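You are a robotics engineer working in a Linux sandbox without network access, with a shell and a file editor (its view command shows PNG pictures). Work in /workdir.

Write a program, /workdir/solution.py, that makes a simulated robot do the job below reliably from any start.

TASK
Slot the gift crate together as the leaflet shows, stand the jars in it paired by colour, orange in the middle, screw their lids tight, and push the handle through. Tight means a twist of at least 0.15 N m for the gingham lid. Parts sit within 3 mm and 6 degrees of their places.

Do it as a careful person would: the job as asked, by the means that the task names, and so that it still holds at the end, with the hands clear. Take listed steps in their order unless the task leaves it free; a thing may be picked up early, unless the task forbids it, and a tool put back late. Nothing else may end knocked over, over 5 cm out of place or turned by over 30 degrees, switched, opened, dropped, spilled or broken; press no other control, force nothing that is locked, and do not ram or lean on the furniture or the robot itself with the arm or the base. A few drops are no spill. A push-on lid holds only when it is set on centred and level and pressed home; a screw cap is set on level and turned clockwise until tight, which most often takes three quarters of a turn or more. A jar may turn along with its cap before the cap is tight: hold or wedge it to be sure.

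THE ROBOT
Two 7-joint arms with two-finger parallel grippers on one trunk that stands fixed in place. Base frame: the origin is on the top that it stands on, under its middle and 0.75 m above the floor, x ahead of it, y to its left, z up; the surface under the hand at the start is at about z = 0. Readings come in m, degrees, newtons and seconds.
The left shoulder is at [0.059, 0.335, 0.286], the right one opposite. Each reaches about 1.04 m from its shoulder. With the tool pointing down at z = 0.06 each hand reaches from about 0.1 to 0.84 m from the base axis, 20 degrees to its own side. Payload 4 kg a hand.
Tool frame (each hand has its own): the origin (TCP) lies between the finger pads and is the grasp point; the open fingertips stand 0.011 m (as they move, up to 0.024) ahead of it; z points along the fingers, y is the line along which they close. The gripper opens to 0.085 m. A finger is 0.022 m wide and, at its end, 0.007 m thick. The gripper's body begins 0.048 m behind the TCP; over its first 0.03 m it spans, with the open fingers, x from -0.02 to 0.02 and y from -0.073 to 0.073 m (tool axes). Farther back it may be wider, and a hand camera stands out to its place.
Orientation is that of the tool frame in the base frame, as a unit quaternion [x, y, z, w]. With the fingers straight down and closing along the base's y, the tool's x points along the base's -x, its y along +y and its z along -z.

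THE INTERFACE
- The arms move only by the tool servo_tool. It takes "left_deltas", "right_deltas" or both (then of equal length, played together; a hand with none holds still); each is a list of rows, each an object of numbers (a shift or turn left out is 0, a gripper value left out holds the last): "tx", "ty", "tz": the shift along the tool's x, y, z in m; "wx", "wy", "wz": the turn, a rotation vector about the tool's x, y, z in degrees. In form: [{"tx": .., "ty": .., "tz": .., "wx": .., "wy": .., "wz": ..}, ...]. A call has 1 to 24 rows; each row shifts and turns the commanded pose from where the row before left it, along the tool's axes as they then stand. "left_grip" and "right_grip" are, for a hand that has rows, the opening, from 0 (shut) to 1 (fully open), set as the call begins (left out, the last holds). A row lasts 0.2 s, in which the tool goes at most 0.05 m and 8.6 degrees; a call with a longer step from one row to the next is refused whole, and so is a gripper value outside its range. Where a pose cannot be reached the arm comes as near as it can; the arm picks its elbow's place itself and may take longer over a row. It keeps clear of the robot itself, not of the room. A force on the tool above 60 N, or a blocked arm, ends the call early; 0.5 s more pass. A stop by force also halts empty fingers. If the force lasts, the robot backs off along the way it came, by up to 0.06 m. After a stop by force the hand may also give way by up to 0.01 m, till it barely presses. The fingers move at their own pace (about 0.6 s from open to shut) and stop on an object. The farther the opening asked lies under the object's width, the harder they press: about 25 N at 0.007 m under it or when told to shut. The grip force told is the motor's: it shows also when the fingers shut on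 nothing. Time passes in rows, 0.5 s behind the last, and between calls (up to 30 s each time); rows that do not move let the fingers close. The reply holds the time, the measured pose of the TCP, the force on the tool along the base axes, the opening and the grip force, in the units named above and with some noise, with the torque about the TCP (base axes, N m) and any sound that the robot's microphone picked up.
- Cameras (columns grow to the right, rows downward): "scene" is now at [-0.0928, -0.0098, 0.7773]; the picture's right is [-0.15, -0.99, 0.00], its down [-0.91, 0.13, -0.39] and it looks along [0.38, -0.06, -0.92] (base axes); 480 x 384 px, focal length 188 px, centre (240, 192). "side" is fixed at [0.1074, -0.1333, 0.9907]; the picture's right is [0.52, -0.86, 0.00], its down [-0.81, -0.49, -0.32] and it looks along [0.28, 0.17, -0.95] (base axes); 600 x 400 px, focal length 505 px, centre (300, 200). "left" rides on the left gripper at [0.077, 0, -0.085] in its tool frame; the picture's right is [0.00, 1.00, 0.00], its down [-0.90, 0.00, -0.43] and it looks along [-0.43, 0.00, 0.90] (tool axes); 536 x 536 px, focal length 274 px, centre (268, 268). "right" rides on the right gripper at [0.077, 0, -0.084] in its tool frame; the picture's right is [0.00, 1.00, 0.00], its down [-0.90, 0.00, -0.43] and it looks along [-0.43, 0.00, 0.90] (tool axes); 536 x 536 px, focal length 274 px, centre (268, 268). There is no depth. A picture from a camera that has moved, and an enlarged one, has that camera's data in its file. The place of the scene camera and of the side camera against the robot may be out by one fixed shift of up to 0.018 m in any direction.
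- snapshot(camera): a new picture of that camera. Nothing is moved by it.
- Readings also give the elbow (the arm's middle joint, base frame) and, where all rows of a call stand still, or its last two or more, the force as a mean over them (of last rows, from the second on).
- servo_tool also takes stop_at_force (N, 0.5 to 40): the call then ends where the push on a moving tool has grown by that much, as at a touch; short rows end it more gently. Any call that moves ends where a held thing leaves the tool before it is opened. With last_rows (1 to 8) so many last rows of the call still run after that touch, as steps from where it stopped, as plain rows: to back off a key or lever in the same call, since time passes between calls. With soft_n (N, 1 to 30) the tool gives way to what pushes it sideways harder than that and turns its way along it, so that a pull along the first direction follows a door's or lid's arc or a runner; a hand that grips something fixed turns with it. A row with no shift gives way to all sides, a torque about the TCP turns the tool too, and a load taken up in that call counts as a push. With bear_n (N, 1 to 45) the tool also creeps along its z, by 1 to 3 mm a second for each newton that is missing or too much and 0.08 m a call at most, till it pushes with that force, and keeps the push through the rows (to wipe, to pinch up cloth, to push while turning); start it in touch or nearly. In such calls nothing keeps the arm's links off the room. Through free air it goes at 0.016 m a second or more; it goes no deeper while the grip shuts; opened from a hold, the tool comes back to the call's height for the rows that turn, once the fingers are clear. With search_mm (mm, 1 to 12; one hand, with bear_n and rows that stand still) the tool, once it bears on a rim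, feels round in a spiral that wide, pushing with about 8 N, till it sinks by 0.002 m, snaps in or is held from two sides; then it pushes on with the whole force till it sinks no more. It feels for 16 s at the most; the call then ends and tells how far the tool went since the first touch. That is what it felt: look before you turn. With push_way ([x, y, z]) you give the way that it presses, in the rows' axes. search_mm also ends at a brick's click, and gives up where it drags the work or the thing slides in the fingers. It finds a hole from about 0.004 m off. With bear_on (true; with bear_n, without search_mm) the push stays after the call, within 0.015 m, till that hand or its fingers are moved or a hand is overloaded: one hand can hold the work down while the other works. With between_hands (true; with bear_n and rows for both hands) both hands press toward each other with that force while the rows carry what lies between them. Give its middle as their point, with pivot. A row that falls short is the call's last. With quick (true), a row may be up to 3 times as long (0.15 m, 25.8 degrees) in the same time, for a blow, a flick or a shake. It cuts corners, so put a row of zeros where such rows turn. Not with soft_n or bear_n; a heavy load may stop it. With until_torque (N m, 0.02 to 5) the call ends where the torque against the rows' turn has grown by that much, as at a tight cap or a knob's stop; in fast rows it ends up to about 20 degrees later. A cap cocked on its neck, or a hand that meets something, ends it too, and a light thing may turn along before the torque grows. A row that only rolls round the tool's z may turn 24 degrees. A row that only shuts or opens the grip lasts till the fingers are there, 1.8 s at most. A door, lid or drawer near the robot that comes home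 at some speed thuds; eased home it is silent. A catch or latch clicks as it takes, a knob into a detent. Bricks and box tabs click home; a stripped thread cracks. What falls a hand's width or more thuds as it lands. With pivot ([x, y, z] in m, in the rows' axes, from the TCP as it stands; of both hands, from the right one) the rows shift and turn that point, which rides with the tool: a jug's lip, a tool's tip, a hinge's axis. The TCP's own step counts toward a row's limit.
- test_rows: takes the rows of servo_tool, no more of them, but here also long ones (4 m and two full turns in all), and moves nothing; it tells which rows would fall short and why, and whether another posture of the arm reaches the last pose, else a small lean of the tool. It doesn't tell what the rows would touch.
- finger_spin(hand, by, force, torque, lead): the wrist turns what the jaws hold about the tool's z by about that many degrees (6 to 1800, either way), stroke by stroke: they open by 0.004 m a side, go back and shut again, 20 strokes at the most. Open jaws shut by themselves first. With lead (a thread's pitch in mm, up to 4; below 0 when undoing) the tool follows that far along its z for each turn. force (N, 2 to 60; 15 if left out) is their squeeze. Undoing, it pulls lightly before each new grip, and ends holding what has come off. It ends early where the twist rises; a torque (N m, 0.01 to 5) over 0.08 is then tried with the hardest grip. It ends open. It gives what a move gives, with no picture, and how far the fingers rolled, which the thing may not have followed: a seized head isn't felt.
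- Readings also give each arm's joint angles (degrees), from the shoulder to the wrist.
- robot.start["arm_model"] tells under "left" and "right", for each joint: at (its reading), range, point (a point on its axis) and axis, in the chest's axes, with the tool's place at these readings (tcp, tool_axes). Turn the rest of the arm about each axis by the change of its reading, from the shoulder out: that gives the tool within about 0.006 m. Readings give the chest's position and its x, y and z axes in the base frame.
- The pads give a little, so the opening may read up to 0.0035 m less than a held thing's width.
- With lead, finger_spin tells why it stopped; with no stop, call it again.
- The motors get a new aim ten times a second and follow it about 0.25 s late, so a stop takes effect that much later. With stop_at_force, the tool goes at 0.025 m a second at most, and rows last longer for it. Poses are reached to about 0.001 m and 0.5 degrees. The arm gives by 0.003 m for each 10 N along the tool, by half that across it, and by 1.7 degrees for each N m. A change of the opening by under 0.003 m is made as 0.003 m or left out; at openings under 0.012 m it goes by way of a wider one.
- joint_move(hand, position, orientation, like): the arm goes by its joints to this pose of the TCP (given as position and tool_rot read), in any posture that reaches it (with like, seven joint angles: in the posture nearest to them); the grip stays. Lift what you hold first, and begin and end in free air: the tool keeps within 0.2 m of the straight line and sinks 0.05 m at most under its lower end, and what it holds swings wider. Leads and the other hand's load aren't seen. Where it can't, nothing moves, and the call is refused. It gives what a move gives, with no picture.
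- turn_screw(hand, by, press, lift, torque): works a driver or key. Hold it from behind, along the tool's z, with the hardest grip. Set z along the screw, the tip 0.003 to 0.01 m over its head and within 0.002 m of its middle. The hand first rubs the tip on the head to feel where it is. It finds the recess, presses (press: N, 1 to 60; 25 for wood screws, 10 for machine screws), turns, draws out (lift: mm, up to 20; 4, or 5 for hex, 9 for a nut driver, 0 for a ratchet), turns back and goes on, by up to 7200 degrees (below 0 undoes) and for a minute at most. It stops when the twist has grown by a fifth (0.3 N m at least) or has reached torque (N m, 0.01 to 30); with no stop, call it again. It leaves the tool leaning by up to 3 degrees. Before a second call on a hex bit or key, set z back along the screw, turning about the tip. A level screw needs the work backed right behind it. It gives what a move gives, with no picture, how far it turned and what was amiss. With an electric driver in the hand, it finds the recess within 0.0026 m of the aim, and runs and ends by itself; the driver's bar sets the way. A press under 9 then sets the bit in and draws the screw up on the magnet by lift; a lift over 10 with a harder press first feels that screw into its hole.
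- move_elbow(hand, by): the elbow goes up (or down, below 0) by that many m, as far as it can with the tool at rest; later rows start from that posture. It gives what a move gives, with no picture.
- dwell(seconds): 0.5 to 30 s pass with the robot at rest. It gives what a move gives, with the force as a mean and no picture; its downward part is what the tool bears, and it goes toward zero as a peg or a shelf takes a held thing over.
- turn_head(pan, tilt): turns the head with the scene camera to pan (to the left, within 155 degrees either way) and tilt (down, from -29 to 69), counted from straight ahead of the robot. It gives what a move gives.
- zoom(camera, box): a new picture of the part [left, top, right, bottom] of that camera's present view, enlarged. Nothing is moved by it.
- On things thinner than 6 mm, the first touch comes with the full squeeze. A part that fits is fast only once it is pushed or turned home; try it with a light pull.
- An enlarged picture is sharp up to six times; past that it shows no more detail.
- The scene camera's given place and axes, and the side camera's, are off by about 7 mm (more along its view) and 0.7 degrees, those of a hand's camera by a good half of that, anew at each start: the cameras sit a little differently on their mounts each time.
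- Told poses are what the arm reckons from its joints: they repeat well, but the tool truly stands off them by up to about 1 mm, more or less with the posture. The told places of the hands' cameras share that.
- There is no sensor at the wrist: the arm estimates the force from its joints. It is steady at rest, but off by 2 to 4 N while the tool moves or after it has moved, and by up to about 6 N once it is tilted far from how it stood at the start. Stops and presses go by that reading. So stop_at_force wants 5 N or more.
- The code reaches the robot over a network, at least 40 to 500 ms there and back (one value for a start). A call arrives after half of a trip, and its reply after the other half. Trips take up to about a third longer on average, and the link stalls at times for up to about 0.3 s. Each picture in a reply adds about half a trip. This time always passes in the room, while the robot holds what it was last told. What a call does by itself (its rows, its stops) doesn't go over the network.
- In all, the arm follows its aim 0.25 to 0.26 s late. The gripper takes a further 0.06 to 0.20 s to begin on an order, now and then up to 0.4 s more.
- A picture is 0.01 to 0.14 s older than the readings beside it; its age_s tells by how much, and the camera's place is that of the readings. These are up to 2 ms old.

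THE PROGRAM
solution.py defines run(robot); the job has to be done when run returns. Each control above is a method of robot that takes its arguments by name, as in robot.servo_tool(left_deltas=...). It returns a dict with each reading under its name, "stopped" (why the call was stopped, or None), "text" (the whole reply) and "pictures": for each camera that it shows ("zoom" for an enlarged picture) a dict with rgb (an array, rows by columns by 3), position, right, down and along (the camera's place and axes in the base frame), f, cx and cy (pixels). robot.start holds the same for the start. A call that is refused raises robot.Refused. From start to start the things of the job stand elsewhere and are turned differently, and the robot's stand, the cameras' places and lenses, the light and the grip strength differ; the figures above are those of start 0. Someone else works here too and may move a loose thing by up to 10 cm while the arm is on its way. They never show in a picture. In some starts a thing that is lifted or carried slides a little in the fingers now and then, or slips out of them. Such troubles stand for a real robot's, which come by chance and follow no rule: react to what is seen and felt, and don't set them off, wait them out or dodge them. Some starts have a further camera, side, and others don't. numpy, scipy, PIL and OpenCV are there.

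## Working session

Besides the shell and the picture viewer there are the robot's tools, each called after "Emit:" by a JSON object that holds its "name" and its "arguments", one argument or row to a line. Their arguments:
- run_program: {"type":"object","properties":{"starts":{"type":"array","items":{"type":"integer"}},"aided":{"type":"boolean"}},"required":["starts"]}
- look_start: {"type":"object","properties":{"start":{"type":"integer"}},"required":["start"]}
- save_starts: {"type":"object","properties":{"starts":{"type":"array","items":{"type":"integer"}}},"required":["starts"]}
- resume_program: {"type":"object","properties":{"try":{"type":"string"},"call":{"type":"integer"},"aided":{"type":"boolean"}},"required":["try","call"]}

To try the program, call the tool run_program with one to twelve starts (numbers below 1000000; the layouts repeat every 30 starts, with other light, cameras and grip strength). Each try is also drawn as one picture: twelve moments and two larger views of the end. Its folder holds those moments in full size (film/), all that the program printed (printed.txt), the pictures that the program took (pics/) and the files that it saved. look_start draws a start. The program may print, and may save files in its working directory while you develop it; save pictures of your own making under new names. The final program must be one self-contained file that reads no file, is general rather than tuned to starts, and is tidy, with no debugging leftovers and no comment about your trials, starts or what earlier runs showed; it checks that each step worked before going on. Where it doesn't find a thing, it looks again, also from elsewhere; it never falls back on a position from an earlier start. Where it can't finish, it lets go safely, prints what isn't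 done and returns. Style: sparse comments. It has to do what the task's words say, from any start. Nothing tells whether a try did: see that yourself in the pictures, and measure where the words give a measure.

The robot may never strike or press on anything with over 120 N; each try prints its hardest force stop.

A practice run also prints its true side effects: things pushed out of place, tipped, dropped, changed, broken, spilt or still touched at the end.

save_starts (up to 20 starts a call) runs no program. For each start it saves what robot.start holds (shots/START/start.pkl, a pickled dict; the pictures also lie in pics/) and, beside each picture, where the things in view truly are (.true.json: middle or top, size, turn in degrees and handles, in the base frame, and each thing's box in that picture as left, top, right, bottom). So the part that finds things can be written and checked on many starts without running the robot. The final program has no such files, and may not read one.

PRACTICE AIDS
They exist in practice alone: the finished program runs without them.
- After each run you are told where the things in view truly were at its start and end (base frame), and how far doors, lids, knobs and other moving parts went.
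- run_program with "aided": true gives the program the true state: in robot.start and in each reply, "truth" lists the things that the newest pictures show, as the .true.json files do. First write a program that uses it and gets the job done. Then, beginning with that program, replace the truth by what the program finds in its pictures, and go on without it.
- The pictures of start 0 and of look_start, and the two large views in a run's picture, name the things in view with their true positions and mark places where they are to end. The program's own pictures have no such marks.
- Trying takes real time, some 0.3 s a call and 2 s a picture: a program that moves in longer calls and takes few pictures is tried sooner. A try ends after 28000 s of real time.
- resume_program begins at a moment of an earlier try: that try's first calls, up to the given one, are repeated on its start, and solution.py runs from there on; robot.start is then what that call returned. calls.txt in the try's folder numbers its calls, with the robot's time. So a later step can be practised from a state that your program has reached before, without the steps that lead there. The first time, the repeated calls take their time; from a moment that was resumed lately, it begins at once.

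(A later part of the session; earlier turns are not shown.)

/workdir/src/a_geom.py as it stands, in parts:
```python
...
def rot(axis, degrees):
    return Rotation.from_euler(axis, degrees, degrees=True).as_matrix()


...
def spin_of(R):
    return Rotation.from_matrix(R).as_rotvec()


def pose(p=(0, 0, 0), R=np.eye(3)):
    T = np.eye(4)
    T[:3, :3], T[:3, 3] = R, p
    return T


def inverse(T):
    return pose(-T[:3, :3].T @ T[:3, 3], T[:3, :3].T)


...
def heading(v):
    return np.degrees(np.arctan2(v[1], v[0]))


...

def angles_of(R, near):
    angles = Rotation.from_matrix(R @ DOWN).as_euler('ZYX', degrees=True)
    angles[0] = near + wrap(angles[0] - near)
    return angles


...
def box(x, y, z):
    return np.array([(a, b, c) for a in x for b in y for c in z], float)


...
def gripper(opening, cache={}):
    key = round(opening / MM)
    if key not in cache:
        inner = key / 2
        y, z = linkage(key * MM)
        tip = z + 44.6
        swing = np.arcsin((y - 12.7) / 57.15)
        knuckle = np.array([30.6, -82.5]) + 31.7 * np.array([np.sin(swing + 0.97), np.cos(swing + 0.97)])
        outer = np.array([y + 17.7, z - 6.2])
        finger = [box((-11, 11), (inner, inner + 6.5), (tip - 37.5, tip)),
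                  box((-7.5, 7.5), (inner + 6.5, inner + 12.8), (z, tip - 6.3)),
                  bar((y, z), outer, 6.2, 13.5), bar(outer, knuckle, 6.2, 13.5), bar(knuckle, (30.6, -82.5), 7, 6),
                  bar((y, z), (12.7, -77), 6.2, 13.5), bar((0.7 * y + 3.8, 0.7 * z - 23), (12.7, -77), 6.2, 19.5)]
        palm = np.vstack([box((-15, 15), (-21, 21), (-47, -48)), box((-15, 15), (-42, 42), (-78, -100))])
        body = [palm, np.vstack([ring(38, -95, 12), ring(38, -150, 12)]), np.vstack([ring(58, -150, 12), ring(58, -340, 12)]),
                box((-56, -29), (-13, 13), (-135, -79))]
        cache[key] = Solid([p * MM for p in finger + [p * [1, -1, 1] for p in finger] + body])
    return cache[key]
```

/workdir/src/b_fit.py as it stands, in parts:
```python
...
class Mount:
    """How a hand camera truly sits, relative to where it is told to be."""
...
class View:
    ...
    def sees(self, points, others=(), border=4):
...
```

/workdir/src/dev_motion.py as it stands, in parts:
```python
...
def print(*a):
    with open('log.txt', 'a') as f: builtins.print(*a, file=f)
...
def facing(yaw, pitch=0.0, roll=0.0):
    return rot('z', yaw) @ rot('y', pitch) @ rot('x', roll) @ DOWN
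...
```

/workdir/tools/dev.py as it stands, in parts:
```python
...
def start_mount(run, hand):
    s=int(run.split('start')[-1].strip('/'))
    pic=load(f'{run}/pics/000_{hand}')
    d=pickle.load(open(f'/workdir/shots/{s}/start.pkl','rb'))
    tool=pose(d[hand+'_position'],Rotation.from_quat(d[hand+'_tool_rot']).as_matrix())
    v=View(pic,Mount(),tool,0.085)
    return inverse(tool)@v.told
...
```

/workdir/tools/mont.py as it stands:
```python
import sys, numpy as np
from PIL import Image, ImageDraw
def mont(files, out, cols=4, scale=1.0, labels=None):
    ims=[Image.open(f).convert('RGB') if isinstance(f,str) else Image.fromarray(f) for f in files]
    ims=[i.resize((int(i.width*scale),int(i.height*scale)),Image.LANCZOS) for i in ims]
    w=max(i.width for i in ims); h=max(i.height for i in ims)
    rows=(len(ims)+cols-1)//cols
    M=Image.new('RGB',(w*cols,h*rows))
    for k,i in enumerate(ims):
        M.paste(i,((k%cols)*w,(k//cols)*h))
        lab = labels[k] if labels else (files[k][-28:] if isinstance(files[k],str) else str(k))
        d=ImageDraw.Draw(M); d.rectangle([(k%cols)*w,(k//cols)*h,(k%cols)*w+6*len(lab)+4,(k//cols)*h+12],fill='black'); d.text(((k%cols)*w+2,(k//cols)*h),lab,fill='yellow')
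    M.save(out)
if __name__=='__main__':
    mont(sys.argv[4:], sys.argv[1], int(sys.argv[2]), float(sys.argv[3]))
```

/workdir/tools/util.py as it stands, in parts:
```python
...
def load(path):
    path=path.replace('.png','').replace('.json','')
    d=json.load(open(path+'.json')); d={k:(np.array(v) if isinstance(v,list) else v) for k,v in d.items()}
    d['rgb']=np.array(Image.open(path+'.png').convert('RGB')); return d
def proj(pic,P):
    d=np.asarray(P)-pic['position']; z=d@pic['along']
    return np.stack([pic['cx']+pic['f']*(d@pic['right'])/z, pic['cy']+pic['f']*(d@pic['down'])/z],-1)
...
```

View /workdir/v/m.png

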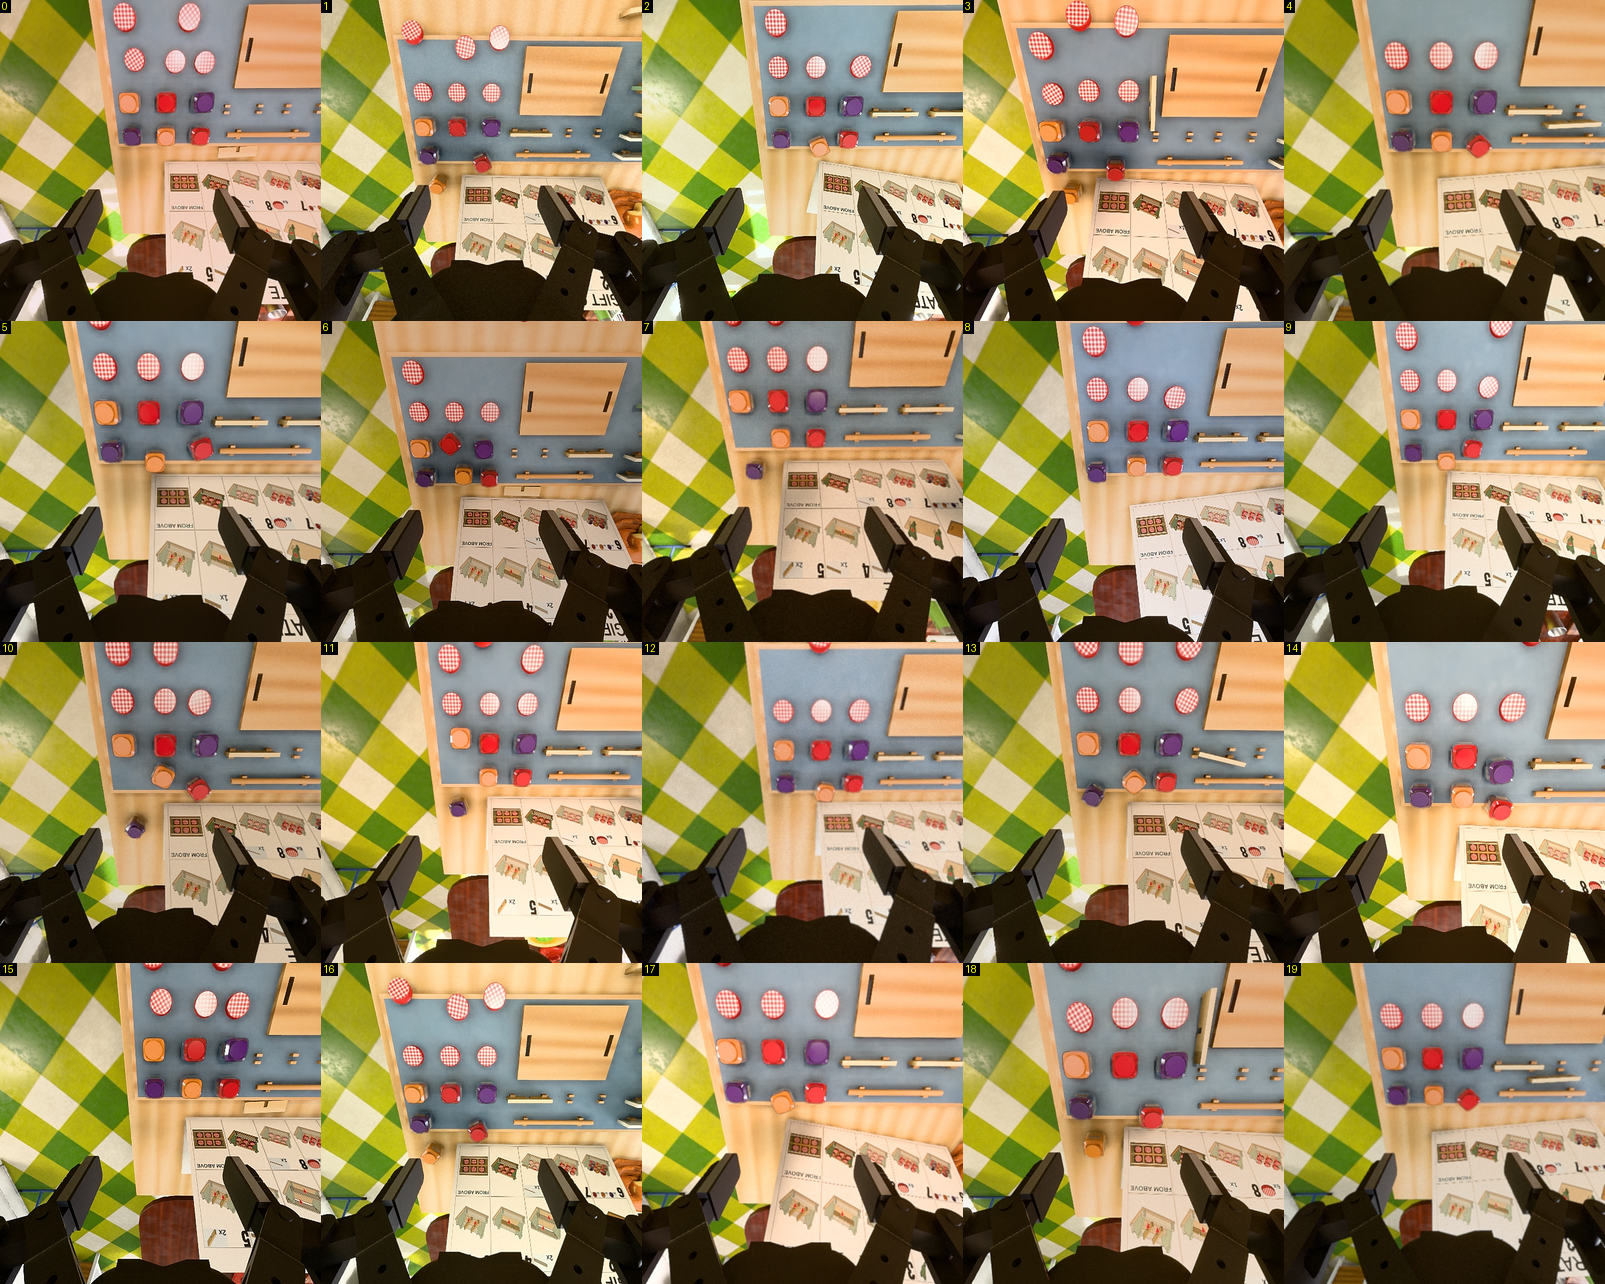

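```bash
cd /workdir; cat > tools/cover.py <<'E'
import sys; sys.path.insert(0,'tools')
from dev import *
M=start_mount('runs/006_start13','left')
def mk(p,a):
    tool=pose(p,facing(*a)); F=tool@M
    return View(dict(rgb=np.zeros((536,536,3)),right=F[:3,0],down=F[:3,1],along=F[:3,2],position=F[:3,3],f=274,cx=268,cy=268),Mount(),tool,0.085)
def aim(t,dist,yaw,pitch,row=-15):
    R=facing(yaw,pitch); ang=np.radians(25.4+row)
    return np.array(t)-R@np.array([-np.sin(ang),0,np.cos(ang)])*dist-R@M[:3,3]
X,Y=np.meshgrid(np.arange(0.68,0.1,-0.04),np.arange(0.48,-0.481,-0.04),indexing='ij'); P=np.c_[X.ravel(),Y.ravel(),np.full(X.size,0.02)]
tot=0
for s in (1,-1):
    vs=[]
    for yaw,pitch,dist in [(270,0,0.27),(180,-15,0.28),(180,25,0.32),(90,0,0.27),(10,0,0.27)]:
        p=aim([0.34,0,0.021],dist,yaw*s,pitch); vs.append(mk(p,(yaw*s,pitch)))
    for t,yaw,pitch,dist in [((0.42,0.27),90,10,0.33),((0.48,0.22),180,10,0.33),((0.27,0.25),170,15,0.33),((0.33,0.30),20,-10,0.33),((0.53,0.08),200,0,0.33)]:
        p=aim([t[0],t[1]*s,0.02],dist,yaw*s,pitch); vs.append(mk(p,(yaw*s,pitch)))
        if s>0: print(p.round(3),np.hypot(p[0]-0.059,p[1]-0.335).round(2))
    for v in vs:
        d=v.eye-P; r=np.linalg.norm(d,axis=1); q=v.f/r/1000*d[:,2]/r
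        tot=tot+(v.sees(P)&(q>0.5))
print(Y[0].round(2)); 
for x,r in zip(X[:,0],tot.reshape(X.shape)): print('%.2f'%x,r)
E
python3 tools/cover.py
```

```text
[0.42  0.329 0.254] 0.36
[0.421 0.22  0.254] 0.38
[0.192 0.264 0.248] 0.15
[0.307 0.291 0.26 ] 0.25
[0.514 0.074 0.26 ] 0.52
[ 0.48  0.44  0.4   0.36  0.32  0.28  0.24  0.2   0.16  0.12  0.08  0.04  0.   -0.04 -0.08 -0.12 -0.16 -0.2  -0.24 -0.28 -0.32 -0.36 -0.4  -0.44 -0.48]
0.68 [0 0 0 0 1 1 1 0 0 2 2 2 2 2 2 2 0 0 1 1 1 0 0 0 0]
0.64 [0 0 2 2 2 2 3 3 4 4 3 3 2 3 3 4 4 3 3 2 2 2 2 0 0]
0.60 [0 1 2 3 3 3 3 3 4 4 3 3 4 3 3 4 4 3 3 3 3 3 2 1 0]
0.56 [ 0  1  2  3  3  3  3  3  4  4  5  9 10  9  5  4  4  3  3  3  3  3  2  1  0]
0.52 [ 2  2  2  3  3  3  3  3  5  9  9 12 12 12  9  9  5  3  3  3  3  3  2  2  2]
0.48 [ 2  2  2  3  4  4  4  5  4 12 11 12 12 12 11 12  4  5  4  4  4  3  2  2  2]
0.44 [ 2  2  4  4  5  5  5 11 13 16 13 14 14 14 13 16 13 11  5  5  5  4  4  2  2]
0.40 [ 1  4  4  4  4  5  7 13 13 15 15 14 14 14 15 15 13 13  7  5  4  4  4  4  1]
0.36 [ 3  4  4  4  4  4 11 13 13 15 14 15 14 15 14 15 13 13 11  4  4  4  4  4  3]
0.32 [ 3  3  4  3  4  4  7 12 12 15 13 13 12 13 13 15 12 12  7  4  4  3  4  3  3]
0.28 [ 2  2  3  3  4  4  6 12 12 14 12 12 12 12 12 14 12 12  6  4  4  3  3  2  2]
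0.24 [ 2  2  3  3  4  4  6 10 12 14 12 11 12 11 12 14 12 10  6  4  4  3  3  2  2]
0.20 [ 2  2  3  3  3  3  5  5  5  7 10 10 10 10 10  7  5  5  5  3  3  3  3  2  2]
0.16 [2 2 2 2 3 2 4 3 1 5 7 7 8 7 7 5 1 3 4 2 3 2 2 2 2]
0.12 [1 1 0 1 1 1 1 1 1 3 5 7 6 7 5 3 1 1 1 1 1 1 0 1 1]
```

```bash
cd /workdir; cat > src/d_arm.py <<'E'


# ---------------------------------------------------------------- arms

class Trouble(Exception):
    pass


class Arm:
    """One arm with its camera. A stance is the tool's x, y, z and its yaw (unwrapped), pitch and roll."""

    def __init__(self, robot, name):
        self.robot, self.name = robot, name
        self.side = 1 if name == 'left' else -1
        self.shoulder = np.array([0.059, 0.335 * self.side])
        self.mount = Mount()
        self.read(robot.start)
        wrist = robot.start[name + '_joint angles'][6]
        yaw = heading(self.tool[:2, 3] - self.shoulder) + self.side * (160 - wrist)
        self.stance = np.r_[self.tool[:3, 3], angles_of(self.tool[:3, :3], yaw)]
        self.camera = inverse(self.tool) @ View(robot.start['pictures'][name], self.mount, self.tool, self.opening).told

    def read(self, reply):
        own = {key[len(self.name) + 1:]: value for key, value in reply.items() if key.startswith(self.name + '_')}
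        self.tool = pose(own['position'], Rotation.from_quat(own['tool_rot']).as_matrix())
        self.opening, self.force, self.torque = own['opening'], np.array(own['force']), np.array(own['torque'])

    def yaw_room(self, stance):
        """Degrees left to the nearer end of the wrist's range."""
        return 145 - abs(self.side * (stance[3] - heading(stance[:2] - self.shoulder)) - 155)

    def reaches(self, stance):
        wrist = stance[:3] - 0.25 * facing(*stance[3:])[:, 2]
        return self.yaw_room(stance) >= 0 and 0.25 < np.linalg.norm(wrist[:2] - self.shoulder) < 0.78

    def stance_for(self, T):
        middle = heading(T[:2, 3] - self.shoulder) + self.side * 155
        return np.r_[T[:3, 3], angles_of(T[:3, :3], middle)]

    def rows(self, start, goal, step, turn):
        change = goal - start
        count = int(np.ceil(max(np.linalg.norm(change[:3]) / step, np.abs(change[3:]).sum() / turn, 1)))
        frames = [frame_of(start + change * k / count) for k in range(count + 1)]
        steps = [inverse(a) @ b for a, b in zip(frames, frames[1:])]
        return [dict(zip(('tx', 'ty', 'tz', 'wx', 'wy', 'wz'), map(float, [*T[:3, 3], *np.degrees(spin_of(T[:3, :3]))])))
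                for T in steps]

    def move(self, *goals, opening=None, step=0.04, turn=8.5, wait=0, rest=0, **options):
        """Go through the stances in straight lines. Returns why the move ended early, or None."""
        still, start = [{'tx': 0.0}], self.stance
        rows, last = still * wait, start
        for number, goal in enumerate(goals):
            rows, last = rows + still * (number > 0) + self.rows(last, goal, step, turn), np.array(goal, float)
        rows = rows + still * rest or still
        if opening is not None:
            options[self.name + '_grip'] = float(np.clip(opening / 0.085, 0, 1))
        for first in range(0, len(rows), 24):
            reply = self.robot.servo_tool(**{self.name + '_deltas': rows[first:first + 24]}, **options)
            self.read(reply)
            why = reply['stopped'] or ('out of reach' if 'out of reach' in reply['text'] else None)
            if why:
                self.stance = self.measured(start[3] + (last[3] - start[3]) * (first + 12) / max(len(rows), 24))
                if "row's line" in why and len(goals) == 1 and np.linalg.norm(last[:3] - start[:3]) > 0:
                    way = last[:3] - start[:3]
                    self.stance = start + (last - start) * ((self.stance[:3] - start[:3]) @ way) / (way @ way)
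                return why
        self.stance = last
        return None

    def measured(self, yaw):
        return np.r_[self.tool[:3, 3], angles_of(self.tool[:3, :3], yaw)]

    def aim(self, target, distance, yaw, pitch=0.0, high=15.0):
        """The stance that shows the target so many degrees above the picture's middle."""
        camera = pose(R=facing(yaw, pitch)) @ self.camera
        ray = camera[:3, :3] @ rot('x', high)[:, 2]
        return np.r_[target - ray * distance - camera[:3, 3], yaw, pitch, 0.0]

    def look(self):
        return View(self.robot.snapshot(camera=self.name)['pictures'][self.name], self.mount, self.tool, self.opening)
E
python3 - <<'E'
s=open('/workdir/src/a_geom.py').read()
s=s.replace('''def angles_of(R, near):''','''def frame_of(stance):
    return pose(stance[:3], facing(*stance[3:]))


def angles_of(R, near):''')
s=s.replace('''                box((-56, -29), (-13, 13), (-135, -79))]''','''                box((-56, -29), (-13, 13), (-135, -79))]''')
open('/workdir/src/a_geom.py','w').write(s)
E
cat > src/run_survey.py <<'E'

import builtins, time
def print(*a):
    with open('log.txt', 'a') as f: builtins.print(*a, file=f)
np.set_printoptions(precision=4, suppress=True, linewidth=170)
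def run(robot):
    t0 = time.time()
    arms = Arm(robot, 'left'), Arm(robot, 'right')
    t = [t for t in robot.start['truth'] if t['name'] == 'crate handle']
    B = np.array([t[0]['centre'][0] - 0.175 if t else 0.34, 0, 0.021])
    for A in arms:
        A.move([0.42, 0.42 * A.side, 0.33, 60 * A.side, 0, 0], opening=0.085)
    for A in arms:
        s = A.side
        for dx, dy, yaw, pitch, dist in [(0, 0, 10, 0, .27), (0, 0, 90, 0, .27), (0, 0, 180, 25, .32), (0, 0, 180, -15, .28), (0, 0, 270, 0, .27),
                (.19, .08, 200, 0, .33), (.16, .25, 180, 10, .33), (-.04, .27, 180, -5, .33), (.08, .27, 90, 10, .33), (.02, .30, 20, -10, .33)]:
            st = A.aim(B + [dx, dy * s, 0], dist, yaw * s, pitch)
            while np.linalg.norm(st[:2] - A.shoulder) < 0.27: st[0] += 0.01
            why = A.move(st, rest=2)
            print(A.name, st, A.yaw_room(st), why, (A.tool[:3, 3] - st[:3]) * 1000)
            A.look()
        A.move([0.42, 0.42 * s, 0.33, 60 * s, 0, 0])
    A = arms[1]
    r = robot.test_rows(right_deltas=A.rows(A.stance, np.array([0.15, -0.3, 0.04, -60, 0, 0]), 0.2, 30)); print(r)
    r = robot.test_rows(right_deltas=A.rows(A.stance, np.array([0.35, -0.3, 0.04, -60, 0, 0]), 0.2, 30)); print(r)
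    print('real', time.time() - t0)
E
cat src/[abd]_*.py src/run_survey.py > solution.py; python3 -c "import solution"
```

```text
(no output)
```

Emit:
{"name": "run_program", "arguments": {
  "starts": [30,31,37,42,43,44,45,49,53,57],
  "aided": true
}}

```text
start 30: the program ran to its end; ended at 78 s after 46 calls; force stops 0; side effects: none; picture: runs/012_start30/film.png
truly, at the start (base frame, m): crate end middle [0.348, 0.22, 0.072], turned -90.0 degrees; crate side middle [0.515, 0.27, 0.028], turned -90.0 degrees; short divider middle [0.21, 0.05, 0.015], turned -120.0 degrees; crate end middle [0.292, 0.22, 0.072], turned -90.0 degrees; crate side middle [0.463, 0.27, 0.028], turned -90.0 degrees; short divider middle [0.568, -0.056, 0.004], turned -87.0 degrees; long divider middle [0.224, 0.283, 0.009], turned -76.0 degrees; little cherry jam jar middle [0.513, -0.17, 0.035], turned -90.0 degrees; little cherry jam jar middle [0.437, -0.25, 0.035], turned -90.0 degrees; little apricot jam jar middle [0.513, -0.25, 0.035], turned -90.0 degrees; little apricot jam jar middle [0.437, -0.33, 0.035], turned -90.0 degrees; little grape jam jar middle [0.513, -0.33, 0.035], turned -90.0 degrees; little grape jam jar middle [0.437, -0.17, 0.035], turned -90.0 degrees; crate handle middle [0.515, 0.0, 0.023], turned 0.0 degrees; gingham lid middle [0.361, -0.17, 0.015], turned -90.0 degrees; gingham lid middle [0.194, -0.117, 0.006], turned -24.0 degrees
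truly, at the end (base frame, m): crate end middle [0.348, 0.22, 0.072], turned -90.0 degrees; crate side middle [0.515, 0.27, 0.028], turned -90.0 degrees; short divider middle [0.21, 0.05, 0.015], turned -120.0 degrees; crate end middle [0.292, 0.22, 0.072], turned -90.0 degrees; crate side middle [0.463, 0.27, 0.028], turned -90.0 degrees; short divider middle [0.568, -0.056, 0.004], turned -87.0 degrees; long divider middle [0.224, 0.283, 0.009], turned -76.0 degrees; little cherry jam jar middle [0.513, -0.17, 0.035], turned -90.0 degrees; little cherry jam jar middle [0.437, -0.25, 0.035], turned -90.0 degrees; little apricot jam jar middle [0.513, -0.25, 0.035], turned -90.0 degrees; little apricot jam jar middle [0.437, -0.33, 0.035], turned -90.0 degrees; little grape jam jar middle [0.513, -0.33, 0.035], turned -90.0 degrees; little grape jam jar middle [0.437, -0.17, 0.035], turned -90.0 degrees; crate handle middle [0.515, 0.0, 0.023], turned 0.0 degrees; gingham lid middle [0.361, -0.17, 0.015], turned -90.0 degrees; gingham lid middle [0.194, -0.117, 0.006], turned -24.0 degrees

start 31: the program ran to its end; ended at 69 s after 46 calls; force stops 0; side effects: none; picture: runs/012_start31/film.png
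truly, at the start (base frame, m): crate end middle [0.348, 0.22, 0.072], turned -90.0 degrees; crate side middle [0.515, 0.27, 0.028], turned -90.0 degrees; short divider middle [0.455, 0.07, 0.024], turned -90.0 degrees; crate end middle [0.292, 0.22, 0.072], turned -90.0 degrees; crate side middle [0.463, 0.27, 0.028], turned -90.0 degrees; short divider middle [0.455, -0.07, 0.024], turned -90.0 degrees; long divider middle [0.408, 0.27, 0.024], turned -90.0 degrees; little cherry jam jar middle [0.513, -0.17, 0.035], turned -90.0 degrees; little cherry jam jar middle [0.437, -0.25, 0.035], turned -90.0 degrees; little apricot jam jar middle [0.513, -0.25, 0.035], turned -90.0 degrees; little apricot jam jar middle [0.437, -0.33, 0.035], turned -90.0 degrees; little grape jam jar middle [0.57, -0.338, 0.031], turned -118.0 degrees; little grape jam jar middle [0.437, -0.17, 0.035], turned -90.0 degrees; crate handle middle [0.515, 0.0, 0.023], turned 0.0 degrees; gingham lid middle [0.361, -0.17, 0.015], turned -90.0 degrees; gingham lid middle [0.185, -0.085, 0.006], turned -119.0 degrees
truly, at the end (base frame, m): crate end middle [0.348, 0.22, 0.072], turned -90.0 degrees; crate side middle [0.515, 0.27, 0.028], turned -90.0 degrees; short divider middle [0.455, 0.07, 0.024], turned -90.0 degrees; crate end middle [0.292, 0.22, 0.072], turned -90.0 degrees; crate side middle [0.463, 0.27, 0.028], turned -90.0 degrees; short divider middle [0.455, -0.07, 0.024], turned -90.0 degrees; long divider middle [0.408, 0.27, 0.024], turned -90.0 degrees; little cherry jam jar middle [0.513, -0.17, 0.035], turned -90.0 degrees; little cherry jam jar middle [0.437, -0.25, 0.035], turned -90.0 degrees; little apricot jam jar middle [0.513, -0.25, 0.035], turned -90.0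 degrees; little apricot jam jar middle [0.437, -0.33, 0.035], turned -90.0 degrees; little grape jam jar middle [0.57, -0.338, 0.031], turned -118.0 degrees; little grape jam jar middle [0.437, -0.17, 0.035], turned -90.0 degrees; crate handle middle [0.515, 0.0, 0.023], turned 0.0 degrees; gingham lid middle [0.361, -0.17, 0.015], turned -90.0 degrees; gingham lid middle [0.185, -0.085, 0.006], turned -119.0 degrees

start 37: the program ran to its end; ended at 75 s after 46 calls; force stops 0; side effects: none; picture: runs/012_start37/film.png
truly, at the start (base frame, m): crate end middle [0.348, 0.22, 0.072], turned -90.0 degrees; crate side middle [0.515, 0.27, 0.028], turned -90.0 degrees; short divider middle [0.455, 0.07, 0.024], turned -90.0 degrees; crate end middle [0.292, 0.22, 0.072], turned -90.0 degrees; crate side middle [0.463, 0.27, 0.028], turned -90.0 degrees; short divider middle [0.455, -0.07, 0.024], turned -90.0 degrees; long divider middle [0.408, 0.27, 0.024], turned -90.0 degrees; little cherry jam jar middle [0.513, -0.162, 0.035], turned -33.0 degrees; little cherry jam jar middle [0.453, -0.226, 0.035], turned 0.0 degrees; little apricot jam jar middle [0.513, -0.25, 0.035], turned -90.0 degrees; little apricot jam jar middle [0.437, -0.33, 0.035], turned -90.0 degrees; little grape jam jar middle [0.577, -0.329, 0.03], turned -165.0 degrees; little grape jam jar middle [0.437, -0.17, 0.035], turned -90.0 degrees; crate handle middle [0.515, 0.0, 0.023], turned 0.0 degrees; gingham lid middle [0.361, -0.17, 0.015], turned -90.0 degrees; gingham lid middle [0.242, -0.194, 0.012], turned -113.0 degrees
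truly, at the end (base frame, m): crate end middle [0.348, 0.22, 0.072], turned -90.0 degrees; crate side middle [0.515, 0.27, 0.028], turned -90.0 degrees; short divider middle [0.455, 0.07, 0.024], turned -90.0 degrees; crate end middle [0.292, 0.22, 0.072], turned -90.0 degrees; crate side middle [0.463, 0.27, 0.028], turned -90.0 degrees; short divider middle [0.455, -0.07, 0.024], turned -90.0 degrees; long divider middle [0.408, 0.27, 0.024], turned -90.0 degrees; little cherry jam jar middle [0.513, -0.162, 0.035], turned -33.0 degrees; little cherry jam jar middle [0.453, -0.226, 0.035], turned 0.0 degrees; little apricot jam jar middle [0.513, -0.25, 0.035], turned -90.0 degrees; little apricot jam jar middle [0.437, -0.33, 0.035], turned -90.0 degrees; little grape jam jar middle [0.577, -0.329, 0.03], turned -165.0 degrees; little grape jam jar middle [0.437, -0.17, 0.035], turned -90.0 degrees; crate handle middle [0.515, 0.0, 0.023], turned 0.0 degrees; gingham lid middle [0.361, -0.17, 0.015], turned -90.0 degrees; gingham lid middle [0.242, -0.194, 0.012], turned -113.0 degrees

start 42: the program ran to its end; ended at 75 s after 46 calls; force stops 0; side effects: none; picture: runs/012_start42/film.png
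truly, at the start (base frame, m): crate end middle [0.348, 0.22, 0.072], turned -90.0 degrees; crate side middle [0.515, 0.27, 0.028], turned -90.0 degrees; short divider middle [0.455, 0.07, 0.024], turned -90.0 degrees; crate end middle [0.292, 0.22, 0.072], turned -90.0 degrees; crate side middle [0.463, 0.27, 0.028], turned -90.0 degrees; short divider middle [0.568, -0.074, 0.004], turned -92.0 degrees; long divider middle [0.408, 0.27, 0.024], turned -90.0 degrees; little cherry jam jar middle [0.513, -0.17, 0.035], turned -90.0 degrees; little cherry jam jar middle [0.427, -0.261, 0.035], turned 131.0 degrees; little apricot jam jar middle [0.505, -0.234, 0.035], turned -91.0 degrees; little apricot jam jar middle [0.437, -0.33, 0.035], turned -90.0 degrees; little grape jam jar middle [0.513, -0.33, 0.035], turned -90.0 degrees; little grape jam jar middle [0.439, -0.184, 0.035], turned 95.0 degrees; crate handle middle [0.515, 0.0, 0.023], turned 0.0 degrees; gingham lid middle [0.361, -0.17, 0.015], turned -90.0 degrees; gingham lid middle [0.18, -0.108, 0.006], turned 108.0 degrees
truly, at the end (base frame, m): crate end middle [0.348, 0.22, 0.072], turned -90.0 degrees; crate side middle [0.515, 0.27, 0.028], turned -90.0 degrees; short divider middle [0.455, 0.07, 0.024], turned -90.0 degrees; crate end middle [0.292, 0.22, 0.072], turned -90.0 degrees; crate side middle [0.463, 0.27, 0.028], turned -90.0 degrees; short divider middle [0.568, -0.074, 0.004], turned -92.0 degrees; long divider middle [0.408, 0.27, 0.024], turned -90.0 degrees; little cherry jam jar middle [0.513, -0.17, 0.035], turned -90.0 degrees; little cherry jam jar middle [0.427, -0.261, 0.035], turned 131.0 degrees; little apricot jam jar middle [0.505, -0.234, 0.035], turned -91.0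 degrees; little apricot jam jar middle [0.437, -0.33, 0.035], turned -90.0 degrees; little grape jam jar middle [0.513, -0.33, 0.035], turned -90.0 degrees; little grape jam jar middle [0.439, -0.184, 0.035], turned 95.0 degrees; crate handle middle [0.515, 0.0, 0.023], turned 0.0 degrees; gingham lid middle [0.361, -0.17, 0.015], turned -90.0 degrees; gingham lid middle [0.18, -0.108, 0.006], turned 108.0 degrees

start 43: the program ran to its end; ended at 78 s after 46 calls; force stops 0; side effects: none; picture: runs/012_start43/film.png
truly, at the start (base frame, m): crate end middle [0.348, 0.22, 0.072], turned -90.0 degrees; crate side middle [0.515, 0.27, 0.028], turned -90.0 degrees; short divider middle [0.489, 0.098, 0.013], turned 74.0 degrees; crate end middle [0.292, 0.22, 0.072], turned -90.0 degrees; crate side middle [0.463, 0.27, 0.028], turned -90.0 degrees; short divider middle [0.566, -0.028, 0.004], turned -89.0 degrees; long divider middle [0.408, 0.27, 0.024], turned -90.0 degrees; little cherry jam jar middle [0.531, -0.182, 0.035], turned 145.0 degrees; little cherry jam jar middle [0.437, -0.25, 0.035], turned -90.0 degrees; little apricot jam jar middle [0.513, -0.25, 0.035], turned -90.0 degrees; little apricot jam jar middle [0.437, -0.33, 0.035], turned -90.0 degrees; little grape jam jar middle [0.616, -0.339, 0.026], turned -100.0 degrees; little grape jam jar middle [0.437, -0.17, 0.035], turned -90.0 degrees; crate handle middle [0.515, 0.0, 0.023], turned 0.0 degrees; gingham lid middle [0.361, -0.17, 0.015], turned -90.0 degrees; gingham lid middle [0.244, -0.169, 0.013], turned 164.0 degrees
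truly, at the end (base frame, m): crate end middle [0.348, 0.22, 0.072], turned -90.0 degrees; crate side middle [0.515, 0.27, 0.028], turned -90.0 degrees; short divider middle [0.489, 0.098, 0.013], turned 74.0 degrees; crate end middle [0.292, 0.22, 0.072], turned -90.0 degrees; crate side middle [0.463, 0.27, 0.028], turned -90.0 degrees; short divider middle [0.566, -0.028, 0.004], turned -89.0 degrees; long divider middle [0.408, 0.27, 0.024], turned -90.0 degrees; little cherry jam jar middle [0.531, -0.182, 0.035], turned 145.0 degrees; little cherry jam jar middle [0.437, -0.25, 0.035], turned -90.0 degrees; little apricot jam jar middle [0.513, -0.25, 0.035], turned -90.0 degrees; little apricot jam jar middle [0.437, -0.33, 0.035], turned -90.0 degrees; little grape jam jar middle [0.616, -0.339, 0.026], turned -100.0 degrees; little grape jam jar middle [0.437, -0.17, 0.035], turned -90.0 degrees; crate handle middle [0.515, 0.0, 0.023], turned 0.0 degrees; gingham lid middle [0.361, -0.17, 0.015], turned -90.0 degrees; gingham lid middle [0.244, -0.169, 0.013], turned 164.0 degrees

start 44: the program ran to its end; ended at 68 s after 46 calls; force stops 0; side effects: none; picture: runs/012_start44/film.png
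truly, at the start (base frame, m): crate end middle [0.248, 0.22, 0.072], turned -90.0 degrees; crate side middle [0.415, 0.27, 0.028], turned -90.0 degrees; short divider middle [0.355, 0.07, 0.024], turned -90.0 degrees; crate end middle [0.192, 0.22, 0.072], turned -90.0 degrees; crate side middle [0.363, 0.27, 0.028], turned -90.0 degrees; short divider middle [0.355, -0.07, 0.024], turned -90.0 degrees; long divider middle [0.308, 0.27, 0.024], turned -90.0 degrees; little cherry jam jar middle [0.413, -0.17, 0.035], turned -90.0 degrees; little cherry jam jar middle [0.337, -0.25, 0.035], turned -90.0 degrees; little apricot jam jar middle [0.413, -0.25, 0.035], turned -90.0 degrees; little apricot jam jar middle [0.337, -0.33, 0.035], turned -90.0 degrees; little grape jam jar middle [0.496, -0.323, 0.026], turned 175.0 degrees; little grape jam jar middle [0.337, -0.17, 0.035], turned -90.0 degrees; crate handle middle [0.415, 0.0, 0.023], turned 0.0 degrees; gingham lid middle [0.261, -0.17, 0.015], turned -90.0 degrees; gingham lid middle [0.177, -0.183, 0.015], turned -58.0 degrees
truly, at the end (base frame, m): crate end middle [0.248, 0.22, 0.072], turned -90.0 degrees; crate side middle [0.415, 0.27, 0.028], turned -90.0 degrees; short divider middle [0.355, 0.07, 0.024], turned -90.0 degrees; crate end middle [0.192, 0.22, 0.072], turned -90.0 degrees; crate side middle [0.363, 0.27, 0.028], turned -90.0 degrees; short divider middle [0.355, -0.07, 0.024], turned -90.0 degrees; long divider middle [0.308, 0.27, 0.024], turned -90.0 degrees; little cherry jam jar middle [0.413, -0.17, 0.035], turned -90.0 degrees; little cherry jam jar middle [0.337, -0.25, 0.035], turned -90.0 degrees; little apricot jam jar middle [0.413, -0.25, 0.035], turned -90.0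 degrees; little apricot jam jar middle [0.337, -0.33, 0.035], turned -90.0 degrees; little grape jam jar middle [0.496, -0.323, 0.026], turned 175.0 degrees; little grape jam jar middle [0.337, -0.17, 0.035], turned -90.0 degrees; crate handle middle [0.415, 0.0, 0.023], turned 0.0 degrees; gingham lid middle [0.261, -0.17, 0.015], turned -90.0 degrees; gingham lid middle [0.177, -0.183, 0.015], turned -58.0 degrees

start 45: the program ran to its end; ended at 82 s after 46 calls; force stops 0; side effects: none; picture: runs/012_start45/film.png
truly, at the start (base frame, m): crate end middle [0.348, 0.22, 0.072], turned -90.0 degrees; crate side middle [0.515, 0.27, 0.028], turned -90.0 degrees; short divider middle [0.222, 0.167, 0.021], turned 173.0 degrees; crate end middle [0.292, 0.22, 0.072], turned -90.0 degrees; crate side middle [0.463, 0.27, 0.028], turned -90.0 degrees; short divider middle [0.455, -0.07, 0.024], turned -90.0 degrees; long divider middle [0.408, 0.27, 0.024], turned -90.0 degrees; little cherry jam jar middle [0.513, -0.17, 0.035], turned -90.0 degrees; little cherry jam jar middle [0.437, -0.25, 0.035], turned -90.0 degrees; little apricot jam jar middle [0.533, -0.267, 0.035], turned 85.0 degrees; little apricot jam jar middle [0.437, -0.33, 0.035], turned -90.0 degrees; little grape jam jar middle [0.513, -0.33, 0.035], turned -90.0 degrees; little grape jam jar middle [0.437, -0.17, 0.035], turned -90.0 degrees; crate handle middle [0.515, 0.0, 0.023], turned 0.0 degrees; gingham lid middle [0.361, -0.17, 0.015], turned -90.0 degrees; gingham lid middle [0.175, -0.1, 0.006], turned -16.0 degrees
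truly, at the end (base frame, m): crate end middle [0.348, 0.22, 0.072], turned -90.0 degrees; crate side middle [0.515, 0.27, 0.028], turned -90.0 degrees; short divider middle [0.222, 0.167, 0.021], turned 173.0 degrees; crate end middle [0.292, 0.22, 0.072], turned -90.0 degrees; crate side middle [0.463, 0.27, 0.028], turned -90.0 degrees; short divider middle [0.455, -0.07, 0.024], turned -90.0 degrees; long divider middle [0.408, 0.27, 0.024], turned -90.0 degrees; little cherry jam jar middle [0.513, -0.17, 0.035], turned -90.0 degrees; little cherry jam jar middle [0.437, -0.25, 0.035], turned -90.0 degrees; little apricot jam jar middle [0.533, -0.267, 0.035], turned 85.0 degrees; little apricot jam jar middle [0.437, -0.33, 0.035], turned -90.0 degrees; little grape jam jar middle [0.513, -0.33, 0.035], turned -90.0 degrees; little grape jam jar middle [0.437, -0.17, 0.035], turned -90.0 degrees; crate handle middle [0.515, 0.0, 0.023], turned 0.0 degrees; gingham lid middle [0.361, -0.17, 0.015], turned -90.0 degrees; gingham lid middle [0.175, -0.1, 0.006], turned -16.0 degrees

start 49: the program ran to its end; ended at 84 s after 46 calls; force stops 0; side effects: none; picture: runs/012_start49/film.png
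truly, at the start (base frame, m): crate end middle [0.348, 0.22, 0.072], turned -90.0 degrees; crate side middle [0.515, 0.27, 0.028], turned -90.0 degrees; short divider middle [0.565, 0.172, 0.008], turned 90.0 degrees; crate end middle [0.292, 0.22, 0.072], turned -90.0 degrees; crate side middle [0.463, 0.27, 0.028], turned -90.0 degrees; short divider middle [0.46, -0.056, 0.024], turned -131.0 degrees; long divider middle [0.408, 0.27, 0.024], turned -90.0 degrees; little cherry jam jar middle [0.532, -0.181, 0.035], turned -119.0 degrees; little cherry jam jar middle [0.476, -0.264, 0.035], turned 34.0 degrees; little apricot jam jar middle [0.611, -0.316, 0.026], turned 110.0 degrees; little apricot jam jar middle [0.437, -0.33, 0.035], turned -90.0 degrees; little grape jam jar middle [0.513, -0.33, 0.035], turned -90.0 degrees; little grape jam jar middle [0.437, -0.17, 0.035], turned -90.0 degrees; crate handle middle [0.515, 0.0, 0.023], turned 0.0 degrees; gingham lid middle [0.361, -0.17, 0.015], turned -90.0 degrees; gingham lid middle [0.293, -0.185, 0.015], turned -2.0 degrees
truly, at the end (base frame, m): crate end middle [0.348, 0.22, 0.072], turned -90.0 degrees; crate side middle [0.515, 0.27, 0.028], turned -90.0 degrees; short divider middle [0.565, 0.172, 0.008], turned 90.0 degrees; crate end middle [0.292, 0.22, 0.072], turned -90.0 degrees; crate side middle [0.463, 0.27, 0.028], turned -90.0 degrees; short divider middle [0.46, -0.056, 0.024], turned -131.0 degrees; long divider middle [0.408, 0.27, 0.024], turned -90.0 degrees; little cherry jam jar middle [0.532, -0.181, 0.035], turned -119.0 degrees; little cherry jam jar middle [0.476, -0.264, 0.035], turned 34.0 degrees; little apricot jam jar middle [0.611, -0.316, 0.026], turned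 110.0 degrees; little apricot jam jar middle [0.437, -0.33, 0.035], turned -90.0 degrees; little grape jam jar middle [0.513, -0.33, 0.035], turned -90.0 degrees; little grape jam jar middle [0.437, -0.17, 0.035], turned -90.0 degrees; crate handle middle [0.515, 0.0, 0.023], turned 0.0 degrees; gingham lid middle [0.361, -0.17, 0.015], turned -90.0 degrees; gingham lid middle [0.293, -0.185, 0.015], turned -2.0 degrees

start 53: the program ran to its end; ended at 68 s after 46 calls; force stops 0; side effects: none; picture: runs/012_start53/film.png
truly, at the start (base frame, m): crate end middle [0.348, 0.22, 0.072], turned -90.0 degrees; crate side middle [0.515, 0.27, 0.028], turned -90.0 degrees; short divider middle [0.224, 0.134, 0.021], turned 159.0 degrees; crate end middle [0.292, 0.22, 0.072], turned -90.0 degrees; crate side middle [0.463, 0.27, 0.028], turned -90.0 degrees; short divider middle [0.455, -0.07, 0.024], turned -90.0 degrees; long divider middle [0.434, 0.232, 0.024], turned -88.0 degrees; little cherry jam jar middle [0.513, -0.17, 0.035], turned -90.0 degrees; little cherry jam jar middle [0.437, -0.25, 0.035], turned -90.0 degrees; little apricot jam jar middle [0.513, -0.25, 0.035], turned -90.0 degrees; little apricot jam jar middle [0.437, -0.33, 0.035], turned -90.0 degrees; little grape jam jar middle [0.513, -0.33, 0.035], turned -90.0 degrees; little grape jam jar middle [0.437, -0.17, 0.035], turned -90.0 degrees; crate handle middle [0.515, 0.0, 0.023], turned 0.0 degrees; gingham lid middle [0.36, -0.148, 0.015], turned 148.0 degrees; gingham lid middle [0.191, -0.05, 0.006], turned -26.0 degrees
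truly, at the end (base frame, m): crate end middle [0.348, 0.22, 0.072], turned -90.0 degrees; crate side middle [0.515, 0.27, 0.028], turned -90.0 degrees; short divider middle [0.224, 0.134, 0.021], turned 159.0 degrees; crate end middle [0.292, 0.22, 0.072], turned -90.0 degrees; crate side middle [0.463, 0.27, 0.028], turned -90.0 degrees; short divider middle [0.455, -0.07, 0.024], turned -90.0 degrees; long divider middle [0.434, 0.232, 0.024], turned -88.0 degrees; little cherry jam jar middle [0.513, -0.17, 0.035], turned -90.0 degrees; little cherry jam jar middle [0.437, -0.25, 0.035], turned -90.0 degrees; little apricot jam jar middle [0.513, -0.25, 0.035], turned -90.0 degrees; little apricot jam jar middle [0.437, -0.33, 0.035], turned -90.0 degrees; little grape jam jar middle [0.513, -0.33, 0.035], turned -90.0 degrees; little grape jam jar middle [0.437, -0.17, 0.035], turned -90.0 degrees; crate handle middle [0.515, 0.0, 0.023], turned 0.0 degrees; gingham lid middle [0.36, -0.148, 0.015], turned 148.0 degrees; gingham lid middle [0.191, -0.05, 0.006], turned -26.0 degrees

start 57: the program ran to its end; ended at 73 s after 46 calls; force stops 0; side effects: none; picture: runs/012_start57/film.png
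truly, at the start (base frame, m): crate end middle [0.348, 0.22, 0.072], turned -90.0 degrees; crate side middle [0.515, 0.27, 0.028], turned -90.0 degrees; short divider middle [0.215, 0.156, 0.02], turned -33.0 degrees; crate end middle [0.292, 0.22, 0.072], turned -90.0 degrees; crate side middle [0.463, 0.27, 0.028], turned -90.0 degrees; short divider middle [0.564, -0.093, 0.015], turned -86.0 degrees; long divider middle [0.408, 0.27, 0.024], turned -90.0 degrees; little cherry jam jar middle [0.513, -0.17, 0.035], turned -90.0 degrees; little cherry jam jar middle [0.437, -0.25, 0.035], turned -90.0 degrees; little apricot jam jar middle [0.532, -0.248, 0.035], turned -13.0 degrees; little apricot jam jar middle [0.437, -0.33, 0.035], turned -90.0 degrees; little grape jam jar middle [0.513, -0.33, 0.035], turned -90.0 degrees; little grape jam jar middle [0.437, -0.17, 0.035], turned -90.0 degrees; crate handle middle [0.515, 0.0, 0.023], turned 0.0 degrees; gingham lid middle [0.361, -0.17, 0.015], turned -90.0 degrees; gingham lid middle [0.178, -0.156, 0.006], turned 111.0 degrees
truly, at the end (base frame, m): crate end middle [0.348, 0.22, 0.072], turned -90.0 degrees; crate side middle [0.515, 0.27, 0.028], turned -90.0 degrees; short divider middle [0.215, 0.156, 0.02], turned -33.0 degrees; crate end middle [0.292, 0.22, 0.072], turned -90.0 degrees; crate side middle [0.463, 0.27, 0.028], turned -90.0 degrees; short divider middle [0.564, -0.093, 0.015], turned -86.0 degrees; long divider middle [0.408, 0.27, 0.024], turned -90.0 degrees; little cherry jam jar middle [0.513, -0.17, 0.035], turned -90.0 degrees; little cherry jam jar middle [0.437, -0.25, 0.035], turned -90.0 degrees; little apricot jam jar middle [0.532, -0.248, 0.035], turned -13.0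 degrees; little apricot jam jar middle [0.437, -0.33, 0.035], turned -90.0 degrees; little grape jam jar middle [0.513, -0.33, 0.035], turned -90.0 degrees; little grape jam jar middle [0.437, -0.17, 0.035], turned -90.0 degrees; crate handle middle [0.515, 0.0, 0.023], turned 0.0 degrees; gingham lid middle [0.361, -0.17, 0.015], turned -90.0 degrees; gingham lid middle [0.178, -0.156, 0.006], turned 111.0 degrees
```

```bash
cd /workdir; ls runs; cat runs/012_start44/log.txt | cut -c1-900; grep -h real runs/012_*/log.txt; grep -c reach runs/012_*/log.txt
```

```text
003_start4
004_start4
005_start4
006_start0
006_start13
006_start14
006_start19
007_start4
008_start4
009_start4
010_start4
011_start4
012_start30
012_start31
012_start37
012_start42
012_start43
012_start44
012_start45
012_start49
012_start53
012_start57
left [ 0.2667  0.0053  0.2026 10.      0.      0.    ] 57.785036768903495 None [ 0.1836 -0.0429  0.1765]
left [ 0.2394  0.0272  0.2026 90.      0.      0.    ] 139.62564607419597 None [-0.0776  0.1617  0.0765]
left [  0.126   -0.0007   0.2225 180.      25.       0.    ] 41.28703147069848 None [-0.0932  0.3636  0.4087]
left [  0.265   -0.0006   0.2125 180.     -15.       0.    ] 61.539641318646574 None [0.2057 0.0307 0.0856]
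left [  0.2406  -0.0272   0.2026 270.       0.       0.    ] -33.37130292500001 None [0.3776 0.3383 0.5765]
left [  0.4149   0.0738   0.2616 200.       0.       0.    ] 63.718603074423896 None [0.2417 0.5261 0.3713]
left [  0.3421   0.2493   0.2551 180.      10.       0.    ] 103.16343734549031 None [0.2942 0.5719 0.3676]
left [  0.3247   0.2693   0.2621 180.      -5.       0.    ] 106.11553097887312 None [0.3235 0.3719 0.9613]
left [ 0.3293  0.3279  0.2551 90.     10.      0.    ] 81.50572577866023 None [0.2719 0.5058 0.6676]
left [  0.3256   0.2918   0.2608  20.     -10.       0.    ] 19.192321796873443 None [0.2567 0.9501 0.5865]
right [  0.2675  -0.0042   0.2015 -10.       0.       0.    ] 57.78163447109662 None [-0.3833 -0.2306  0.1887]
right [  0.2407  -0.0278   0.2015 -90.       0.       0.    ] 139.40238385795064 None [-0.4664 -0.0102  0.4887]
right [   0.1259   -0.0007    0.2212 -180.       25.        0.    ] 41.31865378145528 None [0.3771 0.4503 0.0603]
right [   0.2642   -0.0007    0.2116 -180.      -15.        0.    ] 61.535411990946386 None [ 0.0338 -0.3368  0.5136]
right [   0.2393    0.0278    0.2015 -270.        0.        0.    ] -33.56919013159518 None [-0.3336 -0.0898  0.2887]
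right [   0.4138   -0.0748    0.2605 -200.        0.        0.    ] 63.74885513415094 None [0.1575 0.4078 0.5744]
right [   0.3417   -0.2506    0.2539 -180.       10.        0.    ] 103.38609188434563 None [-0.0056 -0.0529  0.4582]
right [   0.324    -0.2706    0.2611 -180.       -5.        0.    ] 106.34953469259139 None [0.2183 0.5471 1.7078]
right [  0.3306  -0.3283   0.2539 -90.      10.       0.    ] 81.41405197022073 None [-0.1471  0.3944  0.3582]
right [  0.3268  -0.2909   0.2598 -20.     -10.       0.    ] 19.354715939715035 None [0.5695 0.4784 0.4684]
{'stopped': None, 'text': 'right hand would fall short: row 3 (row 3: joint 4 at its end (1 is at the shoulder); short by 0.137 m and 0.0 degrees; no clear posture reaches the last pose from here)', 'right hand would fall short': 'row 3 (row 3: joint 4 at its end (1 is at the shoulder); short by 0.137 m and 0.0 degrees; no clear posture reaches the last pose from here)', 'truth': [{'name': 'crate end', 'centre': [0.248, 0.22, 0.072], 'size': [0.14, 0.008, 0.126], 'yaw': -90.0, 'tilt': 0, 'foot_top_z': [0.009, 0.135]}, {'name': 'crate side', 'centre': [0.415, 0.27, 0.028], 'size': [0.196, 0.008, 0.038], 'yaw': -90.0, 'tilt': 0, 'foot_top_z': [0.009, 0.047]}, {'name': 'short divider', 'centre': [0.355, 0.07, 0.024], 'size': [0.102, 0.008, 0.03], 'yaw': -90.0, 'tilt': 0, 'foot_top_z': [0.009, 0.039]}, {'name': 'crate end', 'centre': [0.192, 0.22, 0.072], 'size': [0.14, 0.008, 0.126], 'yaw':
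{'stopped': None, 'text': 'every row is in reach', 'every row is in reach': '', 'truth': [{'name': 'crate end', 'centre': [0.248, 0.22, 0.072], 'size': [0.14, 0.008, 0.126], 'yaw': -90.0, 'tilt': 0, 'foot_top_z': [0.009, 0.135]}, {'name': 'crate side', 'centre': [0.415, 0.27, 0.028], 'size': [0.196, 0.008, 0.038], 'yaw': -90.0, 'tilt': 0, 'foot_top_z': [0.009, 0.047]}, {'name': 'short divider', 'centre': [0.355, 0.07, 0.024], 'size': [0.102, 0.008, 0.03], 'yaw': -90.0, 'tilt': 0, 'foot_top_z': [0.009, 0.039]}, {'name': 'crate end', 'centre': [0.192, 0.22, 0.072], 'size': [0.14, 0.008, 0.126], 'yaw': -90.0, 'tilt': 0, 'foot_top_z': [0.009, 0.135]}, {'name': 'crate side', 'centre': [0.363, 0.27, 0.028], 'size': [0.196, 0.008, 0.038], 'yaw': -90.0, 'tilt': 0, 'foot_top_z': [0.009, 0.047]}, {'name': 'short divider', 'centre': [0.355, -0.07, 0.024], 'size': [0.102, 0.008, 0.03], 'yaw': -90.0,
real 53.49166989326477
real 56.24293923377991
real 49.61046576499939
real 47.38114953041077
real 51.76352667808533
real 55.21717143058777
real 53.49166989326477
real 57.63899779319763
real 58.71513748168945
real 51.104466676712036
real 46.479209899902344
runs/012_start30/log.txt:2
runs/012_start31/log.txt:2
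runs/012_start37/log.txt:2
runs/012_start42/log.txt:2
runs/012_start43/log.txt:2
runs/012_start44/log.txt:2
runs/012_start45/log.txt:2
runs/012_start49/log.txt:2
runs/012_start53/log.txt:2
runs/012_start57/log.txt:2
```

```bash
cd /workdir; python3 - <<'E'
import sys; sys.path.insert(0,'tools')
from dev import *
from util import proj
ims=[]
def crop(f,p,h=45,k=4):
    pic=load(f); u=proj(pic,p).astype(int); u=np.clip(u,h,536-h)
    return cv2.resize(pic['rgb'][u[1]-h:u[1]+h,u[0]-h:u[0]+h],None,fx=k,fy=k,interpolation=cv2.INTER_CUBIC)
for s,p in [(49,(0.611,-0.316,0.03)),(57,(0.532,-0.248,0.035)),(31,(0.57,-0.338,0.031)),(43,(0.244,-0.169,0.013))]:
    fs=sorted(glob.glob(f'runs/012_start{s}/pics/*_right.png'))[1:]
    for k in (5,6,7,8,9): ims.append(crop(fs[k],p))
mont(ims,'v/m.png',5)
E
```

```text
(no output)
```

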